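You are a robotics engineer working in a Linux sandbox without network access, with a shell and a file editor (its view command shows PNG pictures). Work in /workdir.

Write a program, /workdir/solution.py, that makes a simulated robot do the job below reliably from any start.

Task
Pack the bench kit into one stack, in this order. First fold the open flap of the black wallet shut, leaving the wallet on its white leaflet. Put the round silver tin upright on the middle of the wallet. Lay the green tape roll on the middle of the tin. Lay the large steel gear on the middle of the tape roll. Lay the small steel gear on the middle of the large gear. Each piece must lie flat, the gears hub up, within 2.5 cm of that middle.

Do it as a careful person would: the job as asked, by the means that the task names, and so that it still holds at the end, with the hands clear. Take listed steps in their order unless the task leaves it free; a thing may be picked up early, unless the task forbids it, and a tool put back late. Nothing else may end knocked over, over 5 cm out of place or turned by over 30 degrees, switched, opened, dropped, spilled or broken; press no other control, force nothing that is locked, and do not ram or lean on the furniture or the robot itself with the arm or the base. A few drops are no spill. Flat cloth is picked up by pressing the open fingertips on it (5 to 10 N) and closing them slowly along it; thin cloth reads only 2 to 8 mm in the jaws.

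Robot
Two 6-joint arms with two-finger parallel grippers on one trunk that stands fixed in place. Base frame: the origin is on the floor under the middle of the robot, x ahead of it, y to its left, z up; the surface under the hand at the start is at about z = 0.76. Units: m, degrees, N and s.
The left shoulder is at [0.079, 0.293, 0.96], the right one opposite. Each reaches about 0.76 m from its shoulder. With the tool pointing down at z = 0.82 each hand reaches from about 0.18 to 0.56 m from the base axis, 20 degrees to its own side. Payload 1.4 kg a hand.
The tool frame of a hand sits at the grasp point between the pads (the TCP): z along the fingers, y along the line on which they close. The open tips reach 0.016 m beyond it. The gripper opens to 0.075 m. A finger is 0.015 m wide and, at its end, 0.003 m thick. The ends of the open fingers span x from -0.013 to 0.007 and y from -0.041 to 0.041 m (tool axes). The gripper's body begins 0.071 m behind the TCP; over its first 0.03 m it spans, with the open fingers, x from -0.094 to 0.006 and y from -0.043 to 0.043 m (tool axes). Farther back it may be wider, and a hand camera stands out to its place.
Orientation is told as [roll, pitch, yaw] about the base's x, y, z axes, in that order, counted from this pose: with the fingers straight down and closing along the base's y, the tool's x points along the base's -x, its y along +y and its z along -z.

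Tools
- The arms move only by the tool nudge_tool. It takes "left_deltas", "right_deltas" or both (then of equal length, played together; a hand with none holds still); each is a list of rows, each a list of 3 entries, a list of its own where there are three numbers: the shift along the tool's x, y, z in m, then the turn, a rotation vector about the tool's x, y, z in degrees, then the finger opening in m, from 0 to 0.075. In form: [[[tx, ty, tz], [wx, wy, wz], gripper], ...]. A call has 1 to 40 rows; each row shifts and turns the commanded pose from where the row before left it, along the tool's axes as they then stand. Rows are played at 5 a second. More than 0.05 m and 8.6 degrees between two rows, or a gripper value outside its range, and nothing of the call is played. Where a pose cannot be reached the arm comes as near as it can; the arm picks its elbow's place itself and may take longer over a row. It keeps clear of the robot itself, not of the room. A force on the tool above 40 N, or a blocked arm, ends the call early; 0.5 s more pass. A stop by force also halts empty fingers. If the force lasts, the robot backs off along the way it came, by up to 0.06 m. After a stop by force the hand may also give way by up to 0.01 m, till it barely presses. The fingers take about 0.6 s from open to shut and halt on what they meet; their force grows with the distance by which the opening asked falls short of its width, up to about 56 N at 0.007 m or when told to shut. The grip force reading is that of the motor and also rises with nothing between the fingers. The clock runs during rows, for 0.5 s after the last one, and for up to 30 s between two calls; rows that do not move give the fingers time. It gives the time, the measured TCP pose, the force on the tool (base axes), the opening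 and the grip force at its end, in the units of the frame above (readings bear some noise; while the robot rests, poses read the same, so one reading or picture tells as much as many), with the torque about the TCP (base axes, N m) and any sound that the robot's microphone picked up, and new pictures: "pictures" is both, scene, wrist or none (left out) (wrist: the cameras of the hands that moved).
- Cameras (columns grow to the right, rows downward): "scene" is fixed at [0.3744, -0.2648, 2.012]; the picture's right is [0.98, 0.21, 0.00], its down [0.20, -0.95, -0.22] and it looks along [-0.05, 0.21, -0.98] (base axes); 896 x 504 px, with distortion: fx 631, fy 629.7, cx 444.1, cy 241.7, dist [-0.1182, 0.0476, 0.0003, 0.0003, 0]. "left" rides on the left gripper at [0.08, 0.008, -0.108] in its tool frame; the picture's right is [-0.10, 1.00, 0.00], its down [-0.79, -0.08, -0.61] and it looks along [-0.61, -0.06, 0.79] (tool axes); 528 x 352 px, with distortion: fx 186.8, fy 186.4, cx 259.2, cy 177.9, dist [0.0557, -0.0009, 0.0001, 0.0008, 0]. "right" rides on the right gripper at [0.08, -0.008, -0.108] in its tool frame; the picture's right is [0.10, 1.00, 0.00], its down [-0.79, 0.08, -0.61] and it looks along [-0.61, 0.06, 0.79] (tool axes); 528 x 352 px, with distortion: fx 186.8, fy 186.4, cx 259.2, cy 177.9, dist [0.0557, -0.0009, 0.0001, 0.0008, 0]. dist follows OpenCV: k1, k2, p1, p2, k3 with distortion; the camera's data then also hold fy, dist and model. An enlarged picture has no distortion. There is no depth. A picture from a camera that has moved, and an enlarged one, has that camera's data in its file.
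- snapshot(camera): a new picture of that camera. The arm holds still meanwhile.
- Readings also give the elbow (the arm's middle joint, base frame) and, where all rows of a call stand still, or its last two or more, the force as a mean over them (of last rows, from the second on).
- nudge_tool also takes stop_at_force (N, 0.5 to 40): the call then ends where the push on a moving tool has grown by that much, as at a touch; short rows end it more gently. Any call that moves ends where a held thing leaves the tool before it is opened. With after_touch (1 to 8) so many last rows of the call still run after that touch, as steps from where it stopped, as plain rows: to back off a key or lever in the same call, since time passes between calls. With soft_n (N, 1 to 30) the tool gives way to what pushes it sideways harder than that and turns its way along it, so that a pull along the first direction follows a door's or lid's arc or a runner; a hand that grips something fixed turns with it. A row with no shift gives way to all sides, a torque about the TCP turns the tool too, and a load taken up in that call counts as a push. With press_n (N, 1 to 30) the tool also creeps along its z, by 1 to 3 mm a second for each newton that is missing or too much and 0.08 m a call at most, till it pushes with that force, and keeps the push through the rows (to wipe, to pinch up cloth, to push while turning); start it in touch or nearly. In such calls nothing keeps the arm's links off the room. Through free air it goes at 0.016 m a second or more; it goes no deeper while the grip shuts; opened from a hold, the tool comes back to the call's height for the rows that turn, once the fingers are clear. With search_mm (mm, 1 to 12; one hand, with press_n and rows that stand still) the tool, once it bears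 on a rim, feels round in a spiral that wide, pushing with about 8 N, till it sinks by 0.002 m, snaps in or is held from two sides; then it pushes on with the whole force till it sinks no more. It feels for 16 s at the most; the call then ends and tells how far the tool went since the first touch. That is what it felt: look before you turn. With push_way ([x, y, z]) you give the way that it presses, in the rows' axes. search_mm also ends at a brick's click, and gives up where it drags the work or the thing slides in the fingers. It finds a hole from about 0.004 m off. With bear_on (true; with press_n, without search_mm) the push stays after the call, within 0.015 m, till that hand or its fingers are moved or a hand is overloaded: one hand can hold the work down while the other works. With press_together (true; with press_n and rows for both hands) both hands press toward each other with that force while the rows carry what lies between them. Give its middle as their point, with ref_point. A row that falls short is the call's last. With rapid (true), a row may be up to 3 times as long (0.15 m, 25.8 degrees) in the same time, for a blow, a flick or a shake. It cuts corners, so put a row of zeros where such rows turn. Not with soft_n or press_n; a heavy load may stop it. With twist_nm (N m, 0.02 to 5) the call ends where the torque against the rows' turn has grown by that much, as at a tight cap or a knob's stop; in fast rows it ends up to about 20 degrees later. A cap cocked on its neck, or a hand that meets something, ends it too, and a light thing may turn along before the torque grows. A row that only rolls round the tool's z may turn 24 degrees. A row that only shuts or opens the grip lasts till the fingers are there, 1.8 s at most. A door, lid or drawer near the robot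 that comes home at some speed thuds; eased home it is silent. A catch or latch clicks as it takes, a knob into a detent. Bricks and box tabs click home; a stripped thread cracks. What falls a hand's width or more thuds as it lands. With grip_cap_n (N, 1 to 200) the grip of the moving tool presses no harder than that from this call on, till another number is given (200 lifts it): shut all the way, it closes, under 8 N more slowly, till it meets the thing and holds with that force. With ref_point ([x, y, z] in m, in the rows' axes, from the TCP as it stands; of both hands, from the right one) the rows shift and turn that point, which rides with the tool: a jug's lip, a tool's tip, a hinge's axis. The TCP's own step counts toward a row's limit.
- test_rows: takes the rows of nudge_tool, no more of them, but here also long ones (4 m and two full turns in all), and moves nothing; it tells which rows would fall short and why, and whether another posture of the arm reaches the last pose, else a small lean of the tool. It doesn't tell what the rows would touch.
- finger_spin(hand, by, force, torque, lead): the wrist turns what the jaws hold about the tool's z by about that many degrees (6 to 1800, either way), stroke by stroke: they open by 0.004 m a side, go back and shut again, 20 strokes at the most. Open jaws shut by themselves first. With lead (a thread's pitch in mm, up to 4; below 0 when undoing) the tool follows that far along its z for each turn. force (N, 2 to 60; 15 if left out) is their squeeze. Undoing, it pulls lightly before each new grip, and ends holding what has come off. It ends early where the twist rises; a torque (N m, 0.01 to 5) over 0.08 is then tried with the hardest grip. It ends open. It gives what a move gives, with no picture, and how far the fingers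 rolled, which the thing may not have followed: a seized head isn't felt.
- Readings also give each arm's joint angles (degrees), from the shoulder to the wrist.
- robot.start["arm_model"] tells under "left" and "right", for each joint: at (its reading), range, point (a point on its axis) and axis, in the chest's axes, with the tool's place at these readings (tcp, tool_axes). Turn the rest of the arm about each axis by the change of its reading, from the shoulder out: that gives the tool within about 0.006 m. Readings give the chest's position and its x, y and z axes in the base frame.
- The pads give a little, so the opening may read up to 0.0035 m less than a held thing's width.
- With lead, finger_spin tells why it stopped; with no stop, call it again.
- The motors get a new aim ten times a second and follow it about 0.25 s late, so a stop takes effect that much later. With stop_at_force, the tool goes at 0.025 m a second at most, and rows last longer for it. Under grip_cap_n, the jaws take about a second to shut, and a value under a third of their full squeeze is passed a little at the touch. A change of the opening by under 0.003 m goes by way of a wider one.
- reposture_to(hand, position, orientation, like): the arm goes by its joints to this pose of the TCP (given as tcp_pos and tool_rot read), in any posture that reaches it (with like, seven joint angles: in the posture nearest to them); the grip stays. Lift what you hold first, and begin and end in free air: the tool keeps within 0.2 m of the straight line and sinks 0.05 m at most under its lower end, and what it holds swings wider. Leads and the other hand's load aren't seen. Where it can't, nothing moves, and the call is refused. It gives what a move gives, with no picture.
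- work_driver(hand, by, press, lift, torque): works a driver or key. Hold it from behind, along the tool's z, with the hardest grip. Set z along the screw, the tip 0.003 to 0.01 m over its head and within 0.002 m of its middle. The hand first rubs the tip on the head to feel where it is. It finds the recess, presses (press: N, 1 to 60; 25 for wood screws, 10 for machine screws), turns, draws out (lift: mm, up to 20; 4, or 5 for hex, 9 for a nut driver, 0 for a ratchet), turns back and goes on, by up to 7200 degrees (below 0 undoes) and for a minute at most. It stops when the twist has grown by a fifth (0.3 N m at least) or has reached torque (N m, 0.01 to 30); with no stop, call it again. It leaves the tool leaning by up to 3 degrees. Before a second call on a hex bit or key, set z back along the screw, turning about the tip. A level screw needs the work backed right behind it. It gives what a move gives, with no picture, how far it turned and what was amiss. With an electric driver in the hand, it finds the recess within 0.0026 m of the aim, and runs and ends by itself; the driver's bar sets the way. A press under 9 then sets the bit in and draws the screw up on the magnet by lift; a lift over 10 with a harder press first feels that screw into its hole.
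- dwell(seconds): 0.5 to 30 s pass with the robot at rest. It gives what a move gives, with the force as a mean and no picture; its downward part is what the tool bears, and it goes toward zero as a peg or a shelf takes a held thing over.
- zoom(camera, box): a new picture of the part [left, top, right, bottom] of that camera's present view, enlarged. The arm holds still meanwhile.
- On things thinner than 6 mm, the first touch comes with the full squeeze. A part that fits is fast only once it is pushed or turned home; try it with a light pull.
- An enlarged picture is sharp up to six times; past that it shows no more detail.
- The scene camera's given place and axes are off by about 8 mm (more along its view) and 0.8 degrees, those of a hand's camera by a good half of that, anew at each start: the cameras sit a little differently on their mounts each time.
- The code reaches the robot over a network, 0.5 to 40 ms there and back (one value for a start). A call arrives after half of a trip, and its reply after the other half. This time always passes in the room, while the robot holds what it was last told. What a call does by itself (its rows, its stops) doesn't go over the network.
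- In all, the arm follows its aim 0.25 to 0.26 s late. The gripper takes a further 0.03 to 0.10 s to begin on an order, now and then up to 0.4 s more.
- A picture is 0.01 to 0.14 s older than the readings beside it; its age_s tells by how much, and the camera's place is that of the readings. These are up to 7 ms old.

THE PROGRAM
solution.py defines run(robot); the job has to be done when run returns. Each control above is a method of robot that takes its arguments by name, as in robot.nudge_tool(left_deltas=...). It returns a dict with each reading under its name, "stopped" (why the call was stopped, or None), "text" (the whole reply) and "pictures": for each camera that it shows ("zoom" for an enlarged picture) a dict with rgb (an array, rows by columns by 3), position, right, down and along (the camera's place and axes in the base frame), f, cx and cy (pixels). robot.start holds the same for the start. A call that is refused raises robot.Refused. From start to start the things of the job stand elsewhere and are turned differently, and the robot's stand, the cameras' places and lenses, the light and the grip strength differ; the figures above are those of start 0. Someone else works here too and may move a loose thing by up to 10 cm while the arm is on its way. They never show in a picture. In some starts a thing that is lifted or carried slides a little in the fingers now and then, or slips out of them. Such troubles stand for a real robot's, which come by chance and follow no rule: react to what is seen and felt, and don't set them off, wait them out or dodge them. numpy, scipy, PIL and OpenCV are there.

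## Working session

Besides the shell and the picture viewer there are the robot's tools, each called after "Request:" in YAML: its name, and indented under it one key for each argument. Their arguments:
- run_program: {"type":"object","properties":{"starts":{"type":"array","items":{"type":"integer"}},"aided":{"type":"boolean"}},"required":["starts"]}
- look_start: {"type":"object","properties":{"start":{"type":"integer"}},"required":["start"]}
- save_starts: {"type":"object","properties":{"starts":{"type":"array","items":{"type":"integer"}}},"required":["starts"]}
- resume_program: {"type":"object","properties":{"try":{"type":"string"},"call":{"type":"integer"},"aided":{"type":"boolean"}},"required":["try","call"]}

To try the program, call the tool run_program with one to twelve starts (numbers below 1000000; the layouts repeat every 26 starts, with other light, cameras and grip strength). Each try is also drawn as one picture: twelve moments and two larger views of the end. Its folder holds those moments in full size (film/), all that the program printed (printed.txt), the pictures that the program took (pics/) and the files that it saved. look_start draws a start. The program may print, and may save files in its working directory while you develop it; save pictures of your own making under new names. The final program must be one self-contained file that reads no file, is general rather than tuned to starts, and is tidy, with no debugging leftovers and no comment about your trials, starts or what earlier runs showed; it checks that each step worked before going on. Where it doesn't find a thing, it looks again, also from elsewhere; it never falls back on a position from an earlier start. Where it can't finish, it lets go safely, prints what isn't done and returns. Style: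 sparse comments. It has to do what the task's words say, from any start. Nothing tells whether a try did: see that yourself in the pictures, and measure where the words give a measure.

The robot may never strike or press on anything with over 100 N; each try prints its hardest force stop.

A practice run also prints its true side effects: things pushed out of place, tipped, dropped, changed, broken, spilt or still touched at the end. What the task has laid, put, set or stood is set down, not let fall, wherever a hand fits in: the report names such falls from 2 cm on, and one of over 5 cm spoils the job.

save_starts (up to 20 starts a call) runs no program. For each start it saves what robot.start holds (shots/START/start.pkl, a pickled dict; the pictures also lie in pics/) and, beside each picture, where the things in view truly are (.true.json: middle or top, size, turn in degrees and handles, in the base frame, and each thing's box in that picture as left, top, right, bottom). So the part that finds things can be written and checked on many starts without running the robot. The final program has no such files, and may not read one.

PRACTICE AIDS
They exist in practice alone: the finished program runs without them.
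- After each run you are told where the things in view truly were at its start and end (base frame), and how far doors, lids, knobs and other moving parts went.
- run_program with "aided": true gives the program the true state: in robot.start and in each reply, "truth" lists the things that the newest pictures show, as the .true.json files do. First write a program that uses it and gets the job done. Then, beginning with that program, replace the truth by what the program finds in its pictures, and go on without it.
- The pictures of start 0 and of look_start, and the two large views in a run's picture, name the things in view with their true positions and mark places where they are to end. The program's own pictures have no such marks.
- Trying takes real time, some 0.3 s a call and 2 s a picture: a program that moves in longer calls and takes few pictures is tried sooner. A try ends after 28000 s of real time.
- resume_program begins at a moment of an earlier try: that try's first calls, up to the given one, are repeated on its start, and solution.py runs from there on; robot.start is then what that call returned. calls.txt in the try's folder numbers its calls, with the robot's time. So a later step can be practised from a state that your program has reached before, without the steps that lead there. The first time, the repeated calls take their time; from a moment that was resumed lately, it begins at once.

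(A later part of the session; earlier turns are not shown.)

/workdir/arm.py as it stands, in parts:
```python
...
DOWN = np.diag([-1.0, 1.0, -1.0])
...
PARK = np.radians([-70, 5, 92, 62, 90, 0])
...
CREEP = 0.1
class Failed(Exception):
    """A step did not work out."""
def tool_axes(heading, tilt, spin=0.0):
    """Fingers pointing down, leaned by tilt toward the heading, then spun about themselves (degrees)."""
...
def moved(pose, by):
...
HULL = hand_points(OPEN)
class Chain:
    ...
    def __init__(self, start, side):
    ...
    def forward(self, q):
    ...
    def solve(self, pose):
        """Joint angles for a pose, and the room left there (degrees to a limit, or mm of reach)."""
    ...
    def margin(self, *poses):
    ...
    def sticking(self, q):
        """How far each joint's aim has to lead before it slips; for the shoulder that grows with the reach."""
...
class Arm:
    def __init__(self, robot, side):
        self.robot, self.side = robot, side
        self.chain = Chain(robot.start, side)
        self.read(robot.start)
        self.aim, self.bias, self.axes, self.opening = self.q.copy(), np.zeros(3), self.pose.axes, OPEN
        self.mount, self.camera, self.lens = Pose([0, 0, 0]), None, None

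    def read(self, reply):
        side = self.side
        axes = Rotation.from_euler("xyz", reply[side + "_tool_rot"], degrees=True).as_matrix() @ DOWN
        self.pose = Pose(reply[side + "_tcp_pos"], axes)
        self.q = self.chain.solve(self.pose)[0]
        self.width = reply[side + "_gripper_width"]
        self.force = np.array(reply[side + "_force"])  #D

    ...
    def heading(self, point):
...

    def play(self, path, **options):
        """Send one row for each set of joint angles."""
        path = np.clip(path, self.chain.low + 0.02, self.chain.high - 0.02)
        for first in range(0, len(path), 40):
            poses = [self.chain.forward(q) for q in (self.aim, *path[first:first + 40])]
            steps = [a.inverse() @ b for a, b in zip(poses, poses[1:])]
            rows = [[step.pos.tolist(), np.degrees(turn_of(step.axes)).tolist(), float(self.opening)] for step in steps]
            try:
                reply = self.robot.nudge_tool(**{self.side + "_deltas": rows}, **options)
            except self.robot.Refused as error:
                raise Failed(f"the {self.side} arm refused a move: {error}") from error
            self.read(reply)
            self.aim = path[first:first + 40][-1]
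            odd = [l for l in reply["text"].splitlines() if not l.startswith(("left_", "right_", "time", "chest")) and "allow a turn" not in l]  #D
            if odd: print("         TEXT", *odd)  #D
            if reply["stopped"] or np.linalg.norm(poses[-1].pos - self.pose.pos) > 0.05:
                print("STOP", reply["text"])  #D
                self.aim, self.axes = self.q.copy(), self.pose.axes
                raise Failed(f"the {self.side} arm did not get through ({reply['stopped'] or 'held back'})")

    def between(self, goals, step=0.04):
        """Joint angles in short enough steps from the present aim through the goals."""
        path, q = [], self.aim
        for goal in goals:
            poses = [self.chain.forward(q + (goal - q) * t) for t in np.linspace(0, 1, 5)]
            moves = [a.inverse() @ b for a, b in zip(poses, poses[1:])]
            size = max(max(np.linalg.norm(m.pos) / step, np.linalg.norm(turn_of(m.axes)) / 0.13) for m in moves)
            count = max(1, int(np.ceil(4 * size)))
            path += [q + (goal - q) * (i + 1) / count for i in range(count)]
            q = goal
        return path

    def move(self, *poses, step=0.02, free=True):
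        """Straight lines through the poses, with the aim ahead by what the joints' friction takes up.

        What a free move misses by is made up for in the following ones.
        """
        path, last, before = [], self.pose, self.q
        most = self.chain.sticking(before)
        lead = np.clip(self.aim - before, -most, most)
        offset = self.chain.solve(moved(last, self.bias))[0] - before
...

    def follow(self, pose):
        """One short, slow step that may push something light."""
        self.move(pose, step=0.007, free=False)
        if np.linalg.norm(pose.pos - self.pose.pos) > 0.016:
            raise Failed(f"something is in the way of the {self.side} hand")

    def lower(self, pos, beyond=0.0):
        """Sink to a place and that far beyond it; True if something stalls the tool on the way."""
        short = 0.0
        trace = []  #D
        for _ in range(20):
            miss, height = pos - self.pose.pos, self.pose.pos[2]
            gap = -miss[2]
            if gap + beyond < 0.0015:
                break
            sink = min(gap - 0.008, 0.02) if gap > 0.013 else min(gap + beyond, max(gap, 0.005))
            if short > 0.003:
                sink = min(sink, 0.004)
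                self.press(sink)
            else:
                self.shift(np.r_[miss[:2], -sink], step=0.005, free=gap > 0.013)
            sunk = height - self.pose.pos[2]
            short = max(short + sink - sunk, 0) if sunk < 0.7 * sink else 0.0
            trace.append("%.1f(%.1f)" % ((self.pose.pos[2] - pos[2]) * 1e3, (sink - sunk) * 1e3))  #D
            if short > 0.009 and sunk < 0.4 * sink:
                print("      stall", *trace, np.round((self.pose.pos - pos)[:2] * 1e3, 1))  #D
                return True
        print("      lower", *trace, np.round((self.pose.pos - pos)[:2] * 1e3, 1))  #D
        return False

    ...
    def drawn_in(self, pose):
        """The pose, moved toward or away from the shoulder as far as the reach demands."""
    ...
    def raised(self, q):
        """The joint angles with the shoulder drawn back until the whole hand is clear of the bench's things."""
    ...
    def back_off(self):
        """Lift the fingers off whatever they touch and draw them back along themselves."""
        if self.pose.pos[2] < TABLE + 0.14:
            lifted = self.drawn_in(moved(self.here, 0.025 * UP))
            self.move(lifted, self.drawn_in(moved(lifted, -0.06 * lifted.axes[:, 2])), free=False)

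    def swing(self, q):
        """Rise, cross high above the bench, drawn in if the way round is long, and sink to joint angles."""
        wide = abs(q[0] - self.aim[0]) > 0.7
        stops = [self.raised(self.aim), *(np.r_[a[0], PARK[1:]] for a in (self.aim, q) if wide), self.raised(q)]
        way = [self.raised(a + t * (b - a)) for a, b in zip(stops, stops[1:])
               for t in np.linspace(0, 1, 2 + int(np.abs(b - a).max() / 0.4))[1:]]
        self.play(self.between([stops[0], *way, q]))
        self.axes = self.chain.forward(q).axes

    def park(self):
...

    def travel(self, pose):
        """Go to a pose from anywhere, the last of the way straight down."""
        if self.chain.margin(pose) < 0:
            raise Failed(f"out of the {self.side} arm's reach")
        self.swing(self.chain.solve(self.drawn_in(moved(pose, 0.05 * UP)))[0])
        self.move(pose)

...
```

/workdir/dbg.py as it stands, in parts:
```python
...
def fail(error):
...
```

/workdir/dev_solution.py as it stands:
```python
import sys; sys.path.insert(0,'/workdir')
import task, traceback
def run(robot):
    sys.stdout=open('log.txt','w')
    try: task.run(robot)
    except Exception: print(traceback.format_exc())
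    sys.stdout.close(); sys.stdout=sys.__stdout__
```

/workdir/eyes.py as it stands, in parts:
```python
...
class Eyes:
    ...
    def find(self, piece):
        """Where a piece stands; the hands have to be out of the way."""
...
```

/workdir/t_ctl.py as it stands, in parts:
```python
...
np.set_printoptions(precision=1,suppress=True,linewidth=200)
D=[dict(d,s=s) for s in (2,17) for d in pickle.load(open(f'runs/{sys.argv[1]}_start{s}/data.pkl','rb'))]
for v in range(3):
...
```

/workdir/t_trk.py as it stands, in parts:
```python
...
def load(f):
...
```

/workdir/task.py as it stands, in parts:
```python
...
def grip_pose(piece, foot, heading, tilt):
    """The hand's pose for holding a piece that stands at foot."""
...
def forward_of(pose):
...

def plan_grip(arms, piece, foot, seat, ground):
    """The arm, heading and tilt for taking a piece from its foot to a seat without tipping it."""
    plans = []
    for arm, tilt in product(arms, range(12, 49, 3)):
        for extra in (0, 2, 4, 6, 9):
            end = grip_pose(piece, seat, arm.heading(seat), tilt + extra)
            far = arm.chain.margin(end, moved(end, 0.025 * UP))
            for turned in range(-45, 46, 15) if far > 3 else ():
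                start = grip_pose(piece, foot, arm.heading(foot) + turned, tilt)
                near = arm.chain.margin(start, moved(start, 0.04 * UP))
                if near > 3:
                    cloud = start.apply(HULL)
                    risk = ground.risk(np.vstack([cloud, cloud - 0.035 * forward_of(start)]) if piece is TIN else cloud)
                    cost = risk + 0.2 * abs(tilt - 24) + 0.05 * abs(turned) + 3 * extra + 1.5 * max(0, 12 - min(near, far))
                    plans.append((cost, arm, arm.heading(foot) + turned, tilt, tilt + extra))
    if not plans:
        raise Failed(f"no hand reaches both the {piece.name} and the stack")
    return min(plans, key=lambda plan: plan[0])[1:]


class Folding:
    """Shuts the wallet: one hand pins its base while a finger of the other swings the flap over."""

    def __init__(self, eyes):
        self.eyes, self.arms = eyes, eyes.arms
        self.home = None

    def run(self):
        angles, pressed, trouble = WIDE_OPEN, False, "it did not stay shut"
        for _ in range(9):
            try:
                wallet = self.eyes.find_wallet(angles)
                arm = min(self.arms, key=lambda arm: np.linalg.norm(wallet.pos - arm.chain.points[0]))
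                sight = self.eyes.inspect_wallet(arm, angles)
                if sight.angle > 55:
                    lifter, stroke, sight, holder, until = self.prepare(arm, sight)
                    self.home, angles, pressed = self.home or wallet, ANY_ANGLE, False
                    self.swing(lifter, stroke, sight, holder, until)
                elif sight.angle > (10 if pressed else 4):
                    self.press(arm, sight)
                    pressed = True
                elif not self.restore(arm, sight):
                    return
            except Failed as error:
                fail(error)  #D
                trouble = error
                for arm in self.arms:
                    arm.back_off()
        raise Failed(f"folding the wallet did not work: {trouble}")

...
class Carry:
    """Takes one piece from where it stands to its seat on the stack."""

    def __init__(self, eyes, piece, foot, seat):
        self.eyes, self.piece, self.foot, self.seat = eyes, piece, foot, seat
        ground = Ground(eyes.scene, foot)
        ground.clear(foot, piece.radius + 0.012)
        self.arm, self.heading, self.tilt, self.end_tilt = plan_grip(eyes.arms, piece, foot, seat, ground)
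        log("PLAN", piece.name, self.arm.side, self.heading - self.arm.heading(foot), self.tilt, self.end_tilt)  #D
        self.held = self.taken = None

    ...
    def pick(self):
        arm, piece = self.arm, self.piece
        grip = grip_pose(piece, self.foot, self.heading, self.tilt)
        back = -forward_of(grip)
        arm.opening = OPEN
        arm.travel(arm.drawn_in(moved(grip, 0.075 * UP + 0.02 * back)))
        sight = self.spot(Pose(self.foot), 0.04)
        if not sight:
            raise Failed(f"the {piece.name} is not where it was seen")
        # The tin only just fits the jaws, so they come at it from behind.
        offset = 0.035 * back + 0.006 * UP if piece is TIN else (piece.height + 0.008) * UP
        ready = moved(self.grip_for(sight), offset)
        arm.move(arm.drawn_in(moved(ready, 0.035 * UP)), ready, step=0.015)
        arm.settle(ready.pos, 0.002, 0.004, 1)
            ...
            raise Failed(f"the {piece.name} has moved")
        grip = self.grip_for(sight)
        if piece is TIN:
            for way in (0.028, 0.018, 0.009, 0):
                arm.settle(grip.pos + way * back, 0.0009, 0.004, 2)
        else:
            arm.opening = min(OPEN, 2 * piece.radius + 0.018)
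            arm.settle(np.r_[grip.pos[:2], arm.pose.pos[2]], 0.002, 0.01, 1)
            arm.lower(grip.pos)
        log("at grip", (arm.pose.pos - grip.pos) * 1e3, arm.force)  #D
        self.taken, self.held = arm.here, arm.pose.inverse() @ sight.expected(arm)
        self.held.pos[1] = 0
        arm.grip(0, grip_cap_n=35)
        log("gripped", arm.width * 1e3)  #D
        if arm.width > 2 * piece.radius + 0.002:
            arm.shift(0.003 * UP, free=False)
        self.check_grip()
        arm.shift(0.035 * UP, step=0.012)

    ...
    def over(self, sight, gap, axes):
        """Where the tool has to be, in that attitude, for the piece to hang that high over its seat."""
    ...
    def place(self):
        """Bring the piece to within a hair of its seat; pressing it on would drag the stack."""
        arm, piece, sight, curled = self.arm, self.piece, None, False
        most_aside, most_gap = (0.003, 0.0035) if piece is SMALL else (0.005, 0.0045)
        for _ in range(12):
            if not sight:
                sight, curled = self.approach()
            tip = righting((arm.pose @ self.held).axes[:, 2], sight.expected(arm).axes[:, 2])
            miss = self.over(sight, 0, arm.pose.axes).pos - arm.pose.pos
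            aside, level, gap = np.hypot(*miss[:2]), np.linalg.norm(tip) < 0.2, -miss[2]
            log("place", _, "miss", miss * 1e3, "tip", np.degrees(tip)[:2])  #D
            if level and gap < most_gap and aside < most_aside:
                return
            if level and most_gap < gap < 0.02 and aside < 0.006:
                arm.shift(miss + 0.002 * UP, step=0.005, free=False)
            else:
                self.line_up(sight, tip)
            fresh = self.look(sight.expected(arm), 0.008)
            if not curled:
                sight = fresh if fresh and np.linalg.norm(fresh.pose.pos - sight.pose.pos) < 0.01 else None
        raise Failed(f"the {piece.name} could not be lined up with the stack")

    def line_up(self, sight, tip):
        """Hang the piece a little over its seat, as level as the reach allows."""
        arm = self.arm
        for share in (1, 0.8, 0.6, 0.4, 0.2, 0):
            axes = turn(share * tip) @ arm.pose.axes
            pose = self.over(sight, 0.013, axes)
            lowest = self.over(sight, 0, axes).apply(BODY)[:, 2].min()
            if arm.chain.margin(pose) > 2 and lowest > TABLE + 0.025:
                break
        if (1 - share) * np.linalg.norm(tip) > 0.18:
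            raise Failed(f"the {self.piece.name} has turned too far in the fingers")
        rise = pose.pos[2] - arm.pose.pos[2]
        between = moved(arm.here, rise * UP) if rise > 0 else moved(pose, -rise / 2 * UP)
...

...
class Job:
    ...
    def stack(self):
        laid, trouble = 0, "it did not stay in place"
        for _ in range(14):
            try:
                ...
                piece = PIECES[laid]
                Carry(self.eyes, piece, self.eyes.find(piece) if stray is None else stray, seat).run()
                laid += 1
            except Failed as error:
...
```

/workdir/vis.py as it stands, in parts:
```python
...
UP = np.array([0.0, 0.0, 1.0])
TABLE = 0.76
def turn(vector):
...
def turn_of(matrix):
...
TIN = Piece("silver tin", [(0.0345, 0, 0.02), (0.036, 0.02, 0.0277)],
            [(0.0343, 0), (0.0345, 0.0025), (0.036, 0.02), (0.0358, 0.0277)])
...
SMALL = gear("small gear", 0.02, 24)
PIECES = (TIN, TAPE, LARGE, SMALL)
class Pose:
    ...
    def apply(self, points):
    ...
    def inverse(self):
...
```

Request:
resume_program:
  try: "027_start2"
  call: 184

```text
start 2: the program ran to its end; ended at 320 s after 0 calls; force stops 0; side effects: none; picture: runs/030_start2/film.png
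truly, at the start (base frame, m): wallet flap middle [0.564, -0.1, 0.792], turned to 149.2 degrees (shut 0.0, open 175.0); grease tin middle [0.43, 0.15, 0.773], turned -90.0 degrees; wallet middle [0.51, -0.012, 0.767], turned -59.0 degrees; insulating tape middle [0.321, -0.054, 0.769], turned -143.0 degrees; grease tin lid middle [0.43, 0.15, 0.784], turned -90.0 degrees; large spur gear middle [0.392, -0.149, 0.768], turned 180.0 degrees; small spur gear middle [0.328, 0.146, 0.768], turned -103.0 degrees; measuring jug middle [0.39, -0.53, 0.858], turned -90.0 degrees; parts leaflet middle [0.521, -0.002, 0.762], its own corners [[0.417, 0.031, 0.76], [0.422, 0.021, 0.761], [0.559, 0.093, 0.763], [0.556, 0.103, 0.76]], 52% lying open; ultrasonic bath timer knob middle [0.545, -0.524, 0.792], turned to 0.0 degrees (shut 0.0, open 270.0); motor lead middle [0.567, 0.206, 0.766]; pinion middle [0.593, 0.171, 0.79], turned to -0.0 degrees (shut 0.0, open 360.0); five-way motor plug middle [0.562, 0.234, 0.764], turned -13.0 degrees; brass-pinion round stepper motor middle [0.592, 0.173, 0.771], turned -146.0 degrees; hollow-ended pulley middle [0.588, 0.249, 0.79], turned to 0.0 degrees (shut 0.0, open 360.0); ferrite-lead round stepper motor middle [0.59, 0.249, 0.77], turned -91.0 degrees
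truly, at the end (base frame, m): wallet flap middle [0.51, -0.019, 0.775], turned to -0.0 degrees (shut 0.0, open 175.0); grease tin middle [0.506, -0.013, 0.792], turned -148.0 degrees; wallet middle [0.51, -0.02, 0.765], turned -62.0 degrees; insulating tape middle [0.508, -0.011, 0.817], turned -154.0 degrees; grease tin lid middle [0.506, -0.013, 0.803], turned -148.0 degrees; large spur gear middle [0.507, -0.01, 0.834], turned -160.0 degrees; small spur gear middle [0.288, 0.09, 0.768], turned -117.0 degrees; parts leaflet middle [0.527, -0.016, 0.763], its own corners [[0.43, 0.013, 0.76], [0.426, 0.019, 0.761], [0.569, 0.08, 0.769], [0.573, 0.075, 0.76]], 46% lying open; measuring jug middle [0.39, -0.53, 0.858], turned -90.0 degrees; motor lead middle [0.567, 0.206, 0.766]; five-way motor plug middle [0.562, 0.234, 0.764], turned -13.0 degrees; pinion middle [0.593, 0.171, 0.79], turned to -0.0 degrees (shut 0.0, open 360.0); brass-pinion round stepper motor middle [0.592, 0.173, 0.771], turned -146.0 degrees; hollow-ended pulley middle [0.588, 0.249, 0.79], turned to 0.0 degrees (shut 0.0, open 360.0); ferrite-lead round stepper motor middle [0.59, 0.249, 0.77], turned -91.0 degrees; pinion middle [0.642, 0.159, 0.784], turned to -0.0 degrees (shut 0.0, open 360.0)
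truly, parts that move: wallet flap turns from 0 (shut) to 175 (open) degrees: 149.2 at the start, -0 to 149.2 on the way, -0 at the end; ultrasonic bath timer knob turns from 0 (shut) to 270 (open) degrees: 0 at the start, 0 to 0 on the way, 0 at the end; pinion turns from 0 (shut) to 360 (open) degrees: -0 at the start, -0 to -0 on the way, -0 at the end; hollow-ended pulley turns from 0 (shut) to 360 (open) degrees: 0 at the start, 0 to 0 on the way, 0 at the end; tester ohm key slides from 0 (shut) to 2 (open) mm: -0 at the start, -0 to -0 on the way, -0 at the end; tester run key slides from 0 (shut) to 2 (open) mm: -0 at the start, -0 to -0 on the way, -0 at the end; tester direction knob turns from 0 (shut) to 60 (open) degrees: 0 at the start, 0 to 0 on the way, 0 at the end; tester power key slides from 0 (shut) to 2 (open) mm: -0 at the start, -0 to -0 on the way, -0 at the end
None
time: 320.2
left_tcp_pos: [0.2867, 0.0925, 0.8013]
left_tool_rot: [1.6, -24.7, -15.1]
left_force: [-1.0, -0.5, 2.0]
left_moment: [0.0, 0.01, 0.05]
left_gripper_width: 0.0582
left_gripper_force: 0.0
left_joint angles: [46.0, 12.8, 0.0, 135.7, 10.7, 103.8, 28.8]
left_elbow: [0.115, 0.2429, 1.2168]
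left hand out of reach, approached as far as the arm can: row 2 (row 2: the arm would meet the robot's body; short by 0.004 m and 0.0 degrees)
right_tcp_pos: [0.1752, -0.6193, 1.0145]
right_tool_rot: [-0.2, -21.0, -69.8]
right_force: [0.2, -1.9, 0.5]
right_moment: [-0.03, 0.02, 0.01]
right_gripper_width: 0.0746
right_gripper_force: 0.0
right_joint angles: [-70.0, 5.3, 0.0, 91.3, 62.5, 90.1, -0.3]
right_elbow: [0.075, -0.342, 1.223]
left joints allow a turn about the tool's z of: [110.0, 0.0]
chest position: [-0.0001, 0.0001, 0.9599]
chest axes: [[1.0, 0.0, 0.0], [0.0, 1.0, 0.0], [0.0, 0.0, 1.0]]
```

```bash
cd /workdir
cat > solution.py <<'EOF'
import sys; sys.path.insert(0,'/workdir')
import traceback, pickle
from task import *
def main(robot):
    arm=Arm(robot,'left'); other=Arm(robot,'right'); other.park()
    rng=np.random.default_rng(0); out=[]
    here=arm.chain.forward(arm.aim)
    while len(out)<260:
        pos=np.array([rng.uniform(0.18,0.34),rng.uniform(-0.15,0.3),rng.choice([0.775,0.8,0.86,0.95])])
        h=arm.heading(pos)+rng.uniform(-50,50); tilt=rng.uniform(5,48)
        pose=Pose(pos,tool_axes(h,tilt))
        if arm.chain.margin(pose)<3: continue
        cam=pose.apply(np.array([0.086,0.008,-0.123]))
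        if not (0.06<cam[0]<0.22): continue
        q=arm.chain.solve(pose)[0]
        far=arm.drawn_in(Pose([0.42,pos[1]*0.5+0.1,0.88],pose.axes))
        poses=[here,far,pose]
        steps=[a.inverse()@b for a,b in zip(poses,poses[1:])]
        rows=[[s.pos.tolist(),np.degrees(turn_of(s.axes)).tolist(),0.075] for s in steps]
        r=robot.test_rows(left_deltas=rows)
        out.append((pose.pos,pose.axes,q,r['text']))
        if len(out)<4: print(r.keys())
        print(np.round(cam,3),np.round(pos,3),round(h),round(tilt),r['text'].replace('\n',' | ')[:200],flush=True)
    pickle.dump(out,open('data.pkl','wb'))
def run(robot):
    sys.stdout=open('log.txt','w')
    try: main(robot)
    except Exception: print(traceback.format_exc())
    sys.stdout.close(); sys.stdout=sys.__stdout__
EOF
```

```text
(no output)
```

Request:
run_program:
  starts: [2]

```text
start 2: the program ran to its end; ended at 4 s after 261 calls; force stops 0; side effects: none; picture: runs/031_start2/film.png
truly, at the start (base frame, m): wallet flap middle [0.564, -0.1, 0.792], turned to 149.2 degrees (shut 0.0, open 175.0); grease tin middle [0.43, 0.15, 0.773], turned -90.0 degrees; wallet middle [0.51, -0.012, 0.767], turned -59.0 degrees; insulating tape middle [0.321, -0.054, 0.769], turned -143.0 degrees; grease tin lid middle [0.43, 0.15, 0.784], turned -90.0 degrees; large spur gear middle [0.392, -0.149, 0.768], turned 180.0 degrees; small spur gear middle [0.328, 0.146, 0.768], turned -103.0 degrees; measuring jug middle [0.39, -0.53, 0.858], turned -90.0 degrees; parts leaflet middle [0.521, -0.002, 0.762], its own corners [[0.417, 0.031, 0.76], [0.422, 0.021, 0.761], [0.559, 0.093, 0.763], [0.556, 0.103, 0.76]], 52% lying open; ultrasonic bath timer knob middle [0.545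, -0.524, 0.792], turned to 0.0 degrees (shut 0.0, open 270.0); motor lead middle [0.567, 0.206, 0.766]; pinion middle [0.593, 0.171, 0.79], turned to -0.0 degrees (shut 0.0, open 360.0); five-way motor plug middle [0.562, 0.234, 0.764], turned -13.0 degrees; brass-pinion round stepper motor middle [0.592, 0.173, 0.771], turned -146.0 degrees; hollow-ended pulley middle [0.588, 0.249, 0.79], turned to 0.0 degrees (shut 0.0, open 360.0); ferrite-lead round stepper motor middle [0.59, 0.249, 0.77], turned -91.0 degrees
truly, at the end (base frame, m): wallet flap middle [0.564, -0.1, 0.792], turned to 149.2 degrees (shut 0.0, open 175.0); grease tin middle [0.43, 0.15, 0.773], turned -90.0 degrees; wallet middle [0.51, -0.012, 0.767], turned -59.0 degrees; insulating tape middle [0.321, -0.054, 0.769], turned -143.0 degrees; grease tin lid middle [0.43, 0.15, 0.784], turned -90.0 degrees; large spur gear middle [0.392, -0.149, 0.768], turned 180.0 degrees; small spur gear middle [0.328, 0.146, 0.768], turned -103.0 degrees; measuring jug middle [0.39, -0.53, 0.858], turned -90.0 degrees; parts leaflet middle [0.521, -0.002, 0.762], its own corners [[0.417, 0.031, 0.76], [0.422, 0.021, 0.761], [0.559, 0.093, 0.763], [0.556, 0.103, 0.76]], 52% lying open; motor lead middle [0.567, 0.206, 0.766]; pinion middle [0.593, 0.171, 0.79], turned to -0.0 degrees (shut 0.0, open 360.0); five-way motor plug middle [0.562, 0.234, 0.764], turned -13.0 degrees; brass-pinion round stepper motor middle [0.592, 0.173, 0.771], turned -146.0 degrees; hollow-ended pulley middle [0.588, 0.249, 0.79], turned to 0.0 degrees (shut 0.0, open 360.0); ferrite-lead round stepper motor middle [0.59, 0.249, 0.77], turned -91.0 degrees; pinion middle [0.642, 0.159, 0.784], turned to -0.0 degrees (shut 0.0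, open 360.0)
truly, parts that move: wallet flap turns from 0 (shut) to 175 (open) degrees: 149.2 at the start, 149.2 to 149.2 on the way, 149.2 at the end; ultrasonic bath timer knob turns from 0 (shut) to 270 (open) degrees: 0 at the start, 0 to 0 on the way, 0 at the end; pinion turns from 0 (shut) to 360 (open) degrees: -0 at the start, -0 to -0 on the way, -0 at the end; hollow-ended pulley turns from 0 (shut) to 360 (open) degrees: 0 at the start, 0 to 0 on the way, 0 at the end; pinion turns from 0 (shut) to 360 (open) degrees: -0 at the start, -0 to -0 on the way, -0 at the end; pinion turns from 0 (shut) to 360 (open) degrees: -0 at the start, -0 to -0 on the way, -0 at the end
```

```bash
cd /workdir && cp dev_solution.py solution.py; head -8 runs/031_start2/log.txt | cut -c1-260; cat > t_body.py <<'EOF'
import pickle,re,collections
from arm import *
D=pickle.load(open('runs/031_start2/data.pkl','rb'))
print(collections.Counter(re.sub(r'[\d.]+','#',d[3])[:150] for d in D))
rows=[]
for pos,axes,q,t in D:
    P=Pose(pos,axes); cam=P.apply(np.array([0.086,0.008,-0.123])); wr=P.apply(np.array([-0.044,0,-0.175]))
    m=re.search(r'row 2: ([^;]*); short by ([\d.]+)',t)
    rows.append((cam,wr,pos,bool(m and 'body' in m.group(1)),m and float(m.group(2)),'row 1' in t))
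for z0,z1 in((0.7,0.86),(0.86,0.95),(0.95,1.2)):
  print('z',z0,z1)
  for y0 in np.arange(-0.2,0.36,0.04):
    sel=sorted([(r[0][0],r[3]) for r in rows if y0<=r[0][1]<y0+0.04 and z0<=r[0][2]<z1 and not r[5]])
    if sel: print('  y %.2f'%y0,' '.join('%d%s'%(x*1e3,'X' if b else '') for x,b in sel))
EOF
python3 t_body.py
```

```text
dict_keys(['stopped', 'text', 'every row is in reach', 'pictures'])
[0.196 0.156 0.842] [0.326 0.123 0.775] -11 28 every row is in reach
dict_keys(['stopped', 'text', 'left hand would fall short', 'pictures'])
[ 0.175 -0.015  0.843] [ 0.297 -0.071  0.775] -21 28 left hand would fall short: row 2 (row 2: the arm would meet the robot's body; short by 0.009 m and 0.0 degrees; no clear posture reaches the last pose from here; it does with the tool turned by [-12.
dict_keys(['stopped', 'text', 'every row is in reach', 'pictures'])
[0.193 0.245 0.794] [0.284 0.127 0.775] -49 48 every row is in reach
[0.214 0.184 1.032] [0.337 0.158 0.95 ] -8 22 every row is in reach
[0.113 0.257 0.95 ] [0.202 0.175 0.86 ] -39 18 left hand would fall short: row 2 (row 2: the arm would meet the robot's body; short by 0.019 m and 0.0 degrees; no clear posture reaches the last pose from here; it does with the tool turned by [-1.0
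Counter({'every row is in reach': 178, "left hand would fall short: row # (row #: the arm would meet the robot's body; short by # m and # degrees; no clear posture reaches the last pose from": 82})
z 0.7 0.86
  y -0.12 186
  y -0.08 80X 188 195
  y -0.04 87X 109X 137X 161X 168X 174X 190X 192
  y 0.00 93X 187 197 206
  y 0.04 112X 138X 199 199
  y 0.08 83X 132X 147X 150X 164X 169X 208 213 216
  y 0.12 84X 95X 112X 135X 143X 195 215
  y 0.16 112X 121X 129X 169X 187 188X 190 198 199X 207
  y 0.20 80X 108X 109X 150X 153X 158X 184 213
  y 0.24 137X 181 185X 192 212
  y 0.28 116X 156X 170X 180 183 198 202 209
  y 0.32 126X 142X 194 196X
  y 0.36 133X
z 0.86 0.95
  y -0.12 204
  y -0.08 117
  y -0.04 112 123X 134 168 190 200 211
  y 0.00 90X 120 129 149X 156 176 177 182 195 209
  y 0.04 100 101 110 117 122 124 131 131 145X 146 150 166X 172 194 195 205 207 212
  y 0.08 80X 123X 128X 161 168 180 184 186 197 201 216X
  y 0.12 91 178 179 194 201 204X 210
  y 0.16 77X 94 110 125X 127 157 167X 187 189
  y 0.20 106 124X 144X 162 181X 191 193 203X 208
  y 0.24 113X 134X 156X
  y 0.28 69X 75X 95X 104X 142 142 155X 158 173 186X
  y 0.32 80X 100X 104X 116 130 142 163X 211
  y 0.36 149X 161 199 202
z 0.95 1.2
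  y -0.08 105 111 121 187 200 200 218
  y -0.04 145 168 197 211
  y 0.00 89X 105 120 153 173 176 181
  y 0.04 110 207 214
  y 0.08 111 115 177 191 191 209
  y 0.12 133 161 166 168 197 202 205
  y 0.16 83 85 118 122 128 164 171 192 204 209 213 213 218 219
  y 0.20 62X 81 95 97X 109 122 155 181 185 192 199 199 213
  y 0.24 78X 83X 88X 103X 139 146X 163 167 174 199 211
  y 0.28 120 143 144 148 158 165 168 182 189 194 195 198
  y 0.32 152 158 199
  y 0.36 106 124 200
```

```bash
cd /workdir && cat >> t_body.py <<'EOF'
print()
F={}
for (pos,axes,q,t) in D:
    P=Pose(pos,axes)
    f=dict(q1=q[0],q2=q[1],q3=q[2],q4=q[3],q5=q[4],q6=q[5],aq5=abs(q[4]-np.pi/2))
    for n,p in dict(cam=[0.086,0.008,-0.123],wr=[-0.044,0,-0.175],tcp=[0,0,0]).items():
        w=P.apply(np.array(p)); f.update({n+'x':w[0],n+'y':w[1],n+'z':w[2],n+'r':np.hypot(*w[:2]),n+'s':np.linalg.norm(w-[0.079,0.293,0.96])})
    for k,v in f.items(): F.setdefault(k,[]).append(v)
Y=np.array(['body' in d[3] for d in D]); F={k:np.array(v) for k,v in F.items()}
def best(mask):
    o=[]
    for k,v in F.items():
        for th in np.unique(v[mask]):
            e=((v[mask]<th)!=Y[mask]).sum(); o.append((min(e,mask.sum()-e),k,round(th,3),e<mask.sum()/2))
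    return sorted(o)[0]
def tree(mask,d):
    if Y[mask].all() or not Y[mask].any() or d==3: print('  '*d,'leaf',Y[mask].sum(),mask.sum()); return
    e,k,th,s=best(mask); print('  '*d,k,'<',th,e)
    tree(mask&(F[k]<th),d+1); tree(mask&(F[k]>=th),d+1)
tree(np.ones(len(Y),bool),0)
EOF
python3 t_body.py | tail -22
```

```text
  y 0.16 83 85 118 122 128 164 171 192 204 209 213 213 218 219
  y 0.20 62X 81 95 97X 109 122 155 181 185 192 199 199 213
  y 0.24 78X 83X 88X 103X 139 146X 163 167 174 199 211
  y 0.28 120 143 144 148 158 165 168 182 189 194 195 198
  y 0.32 152 158 199
  y 0.36 106 124 200

 tcpx < 0.217 57
   camz < 0.999 14
     wrx < 0.203 11
       leaf 46 54
       leaf 3 9
     cams < 0.106 0
       leaf 1 2
       leaf 0 11
   q3 < 2.805 23
     cams < 0.067 16
       leaf 1 2
       leaf 16 161
     camx < 0.181 1
       leaf 15 16
       leaf 0 5
```

```bash
cd /workdir && cp arm.py old/arm_ctx7.py && cp task.py old/task_ctx7.py && python3 - <<'EOF'
import re
s=open('arm.py').read()
s=s.replace('''        self.mount, self.camera, self.lens = Pose([0, 0, 0]), None, None
''','''        self.mount, self.camera, self.lens, self.adrift = Pose([0, 0, 0]), None, None, True
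''')
s=s.replace('''        self.width = reply[side + "_gripper_width"]
''','''        self.width, self.joints = reply[side + "_gripper_width"], reply[side + "_joint angles"]
''')
old=s[s.index('    def play(self'):s.index('    def between(')]
new='''    def rows(self, path):
        poses = [self.chain.forward(q) for q in (self.aim, *path)]
        steps = [a.inverse() @ b for a, b in zip(poses, poses[1:])]
        rows = [[step.pos.tolist(), np.degrees(turn_of(step.axes)).tolist(), float(self.opening)] for step in steps]
        return {self.side + "_deltas": rows}

    def play(self, path, **options):
        """Send one row for each set of joint angles."""
        path = np.clip(path, self.chain.low + 0.02, self.chain.high - 0.02)
        for first in range(0, len(path), 40):
            part = path[first:first + 40]
            try:
                reply = self.robot.nudge_tool(**self.rows(part), **options)
            except self.robot.Refused as error:
                raise Failed(f"the {self.side} arm refused a move: {error}") from error
            self.read(reply)
            self.aim = part[-1]
            odd = [l for l in reply["text"].splitlines() if not l.startswith(("left_", "right_", "time", "chest")) and "allow a turn" not in l]  #D
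            if odd: print("         TEXT", *odd)  #D
            behind_aim = np.linalg.norm(self.chain.forward(self.aim).pos - self.pose.pos)
            if reply["stopped"] or "out of reach" in reply["text"] or behind_aim > 0.05:
                print("STOP", reply["text"])  #D
                self.aim, self.axes, self.adrift = self.q.copy(), self.pose.axes, True
                raise Failed(f"the {self.side} arm did not get through ({reply['stopped'] or 'held back'})")

    def reaches(self, *poses):
        """Whether the arm can travel to the first pose and on through the others without meeting the robot."""
        goals = [self.chain.solve(pose)[0] for pose in poses]
        with suppress(self.robot.Refused):
            return "fall short" not in self.robot.test_rows(**self.rows(self.way_to(goals[0]) + goals[1:]))["text"]
        return True

'''
s=s.replace(old,new)
old=s[s.index('    def move(self'):s.index('    def follow(')]
new='''    def move(self, *poses, step=0.02, free=True, firm=False):
        """Straight lines through the poses, with the aim ahead by what the joints' friction takes up.

        What a free move misses by is made up for in the following ones. In a firm move, a joint
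        that already trails by more than its friction explains keeps that lead.
        """
        path, last, before = [], self.pose, self.q
        offset = self.chain.solve(moved(last, self.bias))[0] - before
        most = self.chain.sticking(before) + 0.02 * firm
        lead = np.clip(self.aim - before - offset, -most, most)
        kept = lead * firm
        for pose in poses:
            spin = turn_of(pose.axes @ last.axes.T)
            count = int(np.ceil(max(np.linalg.norm(pose.pos - last.pos) / step, np.linalg.norm(spin) / 0.1, 1)))
            for t in np.arange(1, count + 1) / count:
                stop = Pose(last.pos + t * (pose.pos - last.pos), turn(t * spin) @ last.axes)
                q, room = self.chain.solve(stop)
                if room < -4:
                    raise Failed(f"out of the {self.side} arm's reach")
                most = self.chain.sticking(q)
                ahead = np.clip(lead + (1 / CREEP - 1) * (q - before), np.minimum(-most, kept), np.maximum(most, kept))
                if abs(ahead - lead)[1] > 0.006:
                    path.append(before + offset + ahead)
                offset = self.chain.solve(moved(stop, self.bias))[0] - q
                path.append(q + offset + ahead)
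                before, lead = q, ahead
            last = pose
        self.play(self.between(path))
        self.axes = self.axes if firm else last.axes
        if free:
            self.bias = np.clip(self.bias + 0.3 * np.clip(last.pos - self.pose.pos, -0.004, 0.004), -0.004, 0.004)
        print("         nudge" if firm else "         move", np.round((self.pose.pos - last.pos) * 1e3, 1), np.round(self.bias * 1e3, 1), "" if free else "c", "lag", np.round(np.degrees(self.aim - self.q)[:4], 2), "lead", np.round(np.degrees(lead)[:4], 2), "room %.0f" % room)  #D

    def shift(self, by, **options):
        self.move(moved(self.here, by), **options)

    def nudge(self, pos, free=True):
        """A short, slow correction that leaves the attitude as it is."""
        self.move(Pose(pos, self.pose.axes), step=0.0045, free=free, firm=True)

    def settle(self, pos, level=0.001, height=0.002, tries=3):
        """Go to a place, correcting until the soft joints have brought the tool there."""
        for _ in range(tries):
            miss = pos - self.pose.pos
            if np.hypot(*miss[:2]) < level and abs(miss[2]) < height:
                break
            self.nudge(pos)

'''
s=s.replace(old,new)
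s=s.replace('''                self.shift(np.r_[miss[:2], -sink], step=0.005, free=gap > 0.013)
''','''                self.nudge(np.r_[pos[:2], height - sink], free=gap > 0.013)
''')
s=s.replace('''            miss, height = pos - self.pose.pos, self.pose.pos[2]
            gap = -miss[2]
''','''            height = self.pose.pos[2]
            gap = height - pos[2]
''')
old=s[s.index('    def swing(self'):s.index('    def travel(')]
new='''    def way_to(self, q):
        """Rise, cross high above the bench, drawn in if the way round is long, and sink to joint angles."""
        wide = abs(q[0] - self.aim[0]) > 0.7
        stops = [self.raised(self.aim), *(np.r_[a[0], PARK[1:]] for a in (self.aim, q) if wide), self.raised(q)]
        way = [self.raised(a + t * (b - a)) for a, b in zip(stops, stops[1:])
               for t in np.linspace(0, 1, 2 + int(np.abs(b - a).max() / 0.4))[1:]]
        return [stops[0], *way, q]

    def swing(self, q):
        self.play(self.between(self.way_to(q)))
        self.axes = self.chain.forward(q).axes

    def park(self):
        """Swing out of the scene camera's view; a given pose there squares the aim with the robot's own."""
        if np.abs(self.q - PARK).max() > 0.1:
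            self.swing(PARK)
        if self.adrift:
            pose = self.chain.forward(PARK)
            angles = Rotation.from_matrix(pose.axes @ DOWN).as_euler("xyz", degrees=True)
            with suppress(self.robot.Refused):
                self.read(self.robot.reposture_to(hand=self.side, position=pose.pos.tolist(),
                                                  orientation=angles.tolist(), like=list(self.joints)))
                self.aim, self.bias, self.adrift = PARK.copy(), np.zeros(3), False
            print("      squared", self.adrift, np.round(np.degrees(self.aim - self.q), 2))  #D

'''
s=s.replace(old,new)
open('arm.py','w').write(s)

s=open('task.py').read()
old=s[s.index('def plan_grip('):s.index('class Folding')]
new='''def plan_grip(arms, piece, foot, seat, ground, failed):
    """The arm, heading and tilts for taking a piece from its foot to a seat without tipping it."""
    plans = []
    for arm, tilt in product(arms, range(6, 49, 3)):
        for extra in (0, 2, 4, 6, 9):
            end = grip_pose(piece, seat, arm.heading(seat), tilt + extra)
            far = arm.chain.margin(end, moved(end, 0.025 * UP))
            for heading in arm.heading(foot) + np.arange(-60, 61, 15) if far > 3 else ():
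                start = grip_pose(piece, foot, heading, tilt)
                near = arm.chain.margin(start, moved(start, 0.04 * UP))
                if near > 3:
                    cloud = start.apply(HULL)
                    risk = ground.risk(np.vstack([cloud, cloud - 0.035 * forward_of(start)]) if piece is TIN else cloud)
                    cost = (risk + 0.2 * abs(tilt - 24) + 0.05 * abs(heading - arm.heading(foot)) + 3 * extra
                            + 1.5 * max(0, 12 - min(near, far))
                            + 4 * sum(other is arm and abs(way - heading) < 20 for other, way in failed))
                    plans.append((cost, arm, heading, tilt, tilt + extra))
    blocked = set()
    for _, arm, heading, tilt, end_tilt in sorted(plans, key=lambda plan: plan[0]):
        if (arm, heading, tilt) not in blocked:
            grip = grip_pose(piece, foot - [0.015, 0, 0.003], heading, tilt)
            back = forward_of(grip) * (-0.035 if piece is TIN else 0)
            if arm.reaches(arm.drawn_in(lookout(grip)), arm.drawn_in(moved(grip, back)), arm.drawn_in(grip)):
                return arm, heading, tilt, end_tilt
            log("   blocked", arm.side, heading - arm.heading(foot), tilt)  #D
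            blocked |= {(arm, heading, more) for more in range(tilt, 49)}
    raise Failed(f"no hand reaches both the {piece.name} and the stack")


'''
s=s.replace(old,new)
s=s.replace('''def plan_grip(''','''def lookout(grip):
    """Where the hand's camera has a good view of what is to be gripped."""
    return moved(grip, 0.075 * UP - 0.02 * forward_of(grip))


def plan_grip(''')
s=s.replace("arm.travel(arm.drawn_in(moved(grip, 0.075 * UP + 0.02 * back)))","arm.travel(arm.drawn_in(lookout(grip)))")
s=s.replace("def __init__(self, eyes, piece, foot, seat):","def __init__(self, eyes, piece, foot, seat, failed):")
s=s.replace("plan_grip(eyes.arms, piece, foot, seat, ground)\n","plan_grip(eyes.arms, piece, foot, seat, ground, failed)\n        failed.append((self.arm, self.heading))\n")
s=s.replace('''            arm.lower(grip.pos)
        log("at grip"''','''            arm.lower(grip.pos)
        if arm.pose.pos[2] > grip.pos[2] + 0.0065:
            raise Failed(f"the fingers did not get down beside the {piece.name}")
        log("at grip"''')
s=s.replace('''            if level and most_gap < gap < 0.02 and aside < 0.006:
                arm.shift(miss + 0.002 * UP, step=0.005, free=False)
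''','''            if level and most_gap < gap < 0.026 and aside < 0.007:
                seated = arm.pose.pos + miss
                for height in (0.008, 0.002) if gap > 0.012 else (0.002,):
                    arm.nudge(seated + height * UP)
''')
s=s.replace("(0.003, 0.0035) if piece is SMALL","(0.0035, 0.0037) if piece is SMALL")
s=s.replace("pose = self.over(sight, 0.013, axes)","pose = self.over(sight, 0.017, axes)")
s=s.replace('''        laid, trouble = 0, "it did not stay in place"
''','''        laid, trouble, tried = 0, "it did not stay in place", {piece: [] for piece in PIECES}
''')
s=s.replace('''                Carry(self.eyes, piece, self.eyes.find(piece) if stray is None else stray, seat).run()
''','''                foot = self.eyes.find(piece) if stray is None else stray
                Carry(self.eyes, piece, foot, seat, tried[piece]).run()
''')
s=s.replace('''                fail(error)  #D
                trouble = error
        raise Failed(trouble)''','''                fail(error)  #D
                trouble = error
                for arm in self.arms:
                    arm.back_off()
        raise Failed(trouble)''')
open('task.py','w').write(s)
s=open('arm.py').read()
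s=s.replace('''        if self.pose.pos[2] < TABLE + 0.14:
            lifted = self.drawn_in(moved(self.here, 0.025 * UP))
            self.move(lifted, self.drawn_in(moved(lifted, -0.06 * lifted.axes[:, 2])), free=False)
''','''        if self.pose.pos[2] < TABLE + 0.14:
            lifted = self.drawn_in(moved(self.here, 0.025 * UP))
            with suppress(Failed):
                self.move(lifted, self.drawn_in(moved(lifted, -0.06 * lifted.axes[:, 2])), free=False)
''')
open('arm.py','w').write(s)
EOF
python3 -c "import task"; grep -n "like" old/*.py runs/028_start0/solution.py | head; cat last.sh
```

```text
old/srch.py:34:    """The likeliest poses of an upright piece in a square about the centre, the best first."""
old/wal.py:154:    """The share of the ground along both sides of the base that looks like the leaflet."""
#!/bin/bash
# usage: last.sh N [glob] : logs of the last N runs, montage of glob
cd /workdir; F=""
for d in $(ls -d runs/*|tail -$1); do echo "== $d"; cat $d/log.txt; [ -n "$2" ] && F="$F $(ls $d/$2)"; done
[ -n "$2" ] && python3 mont.py ${3:-3} ${4:-500} $F
true
```

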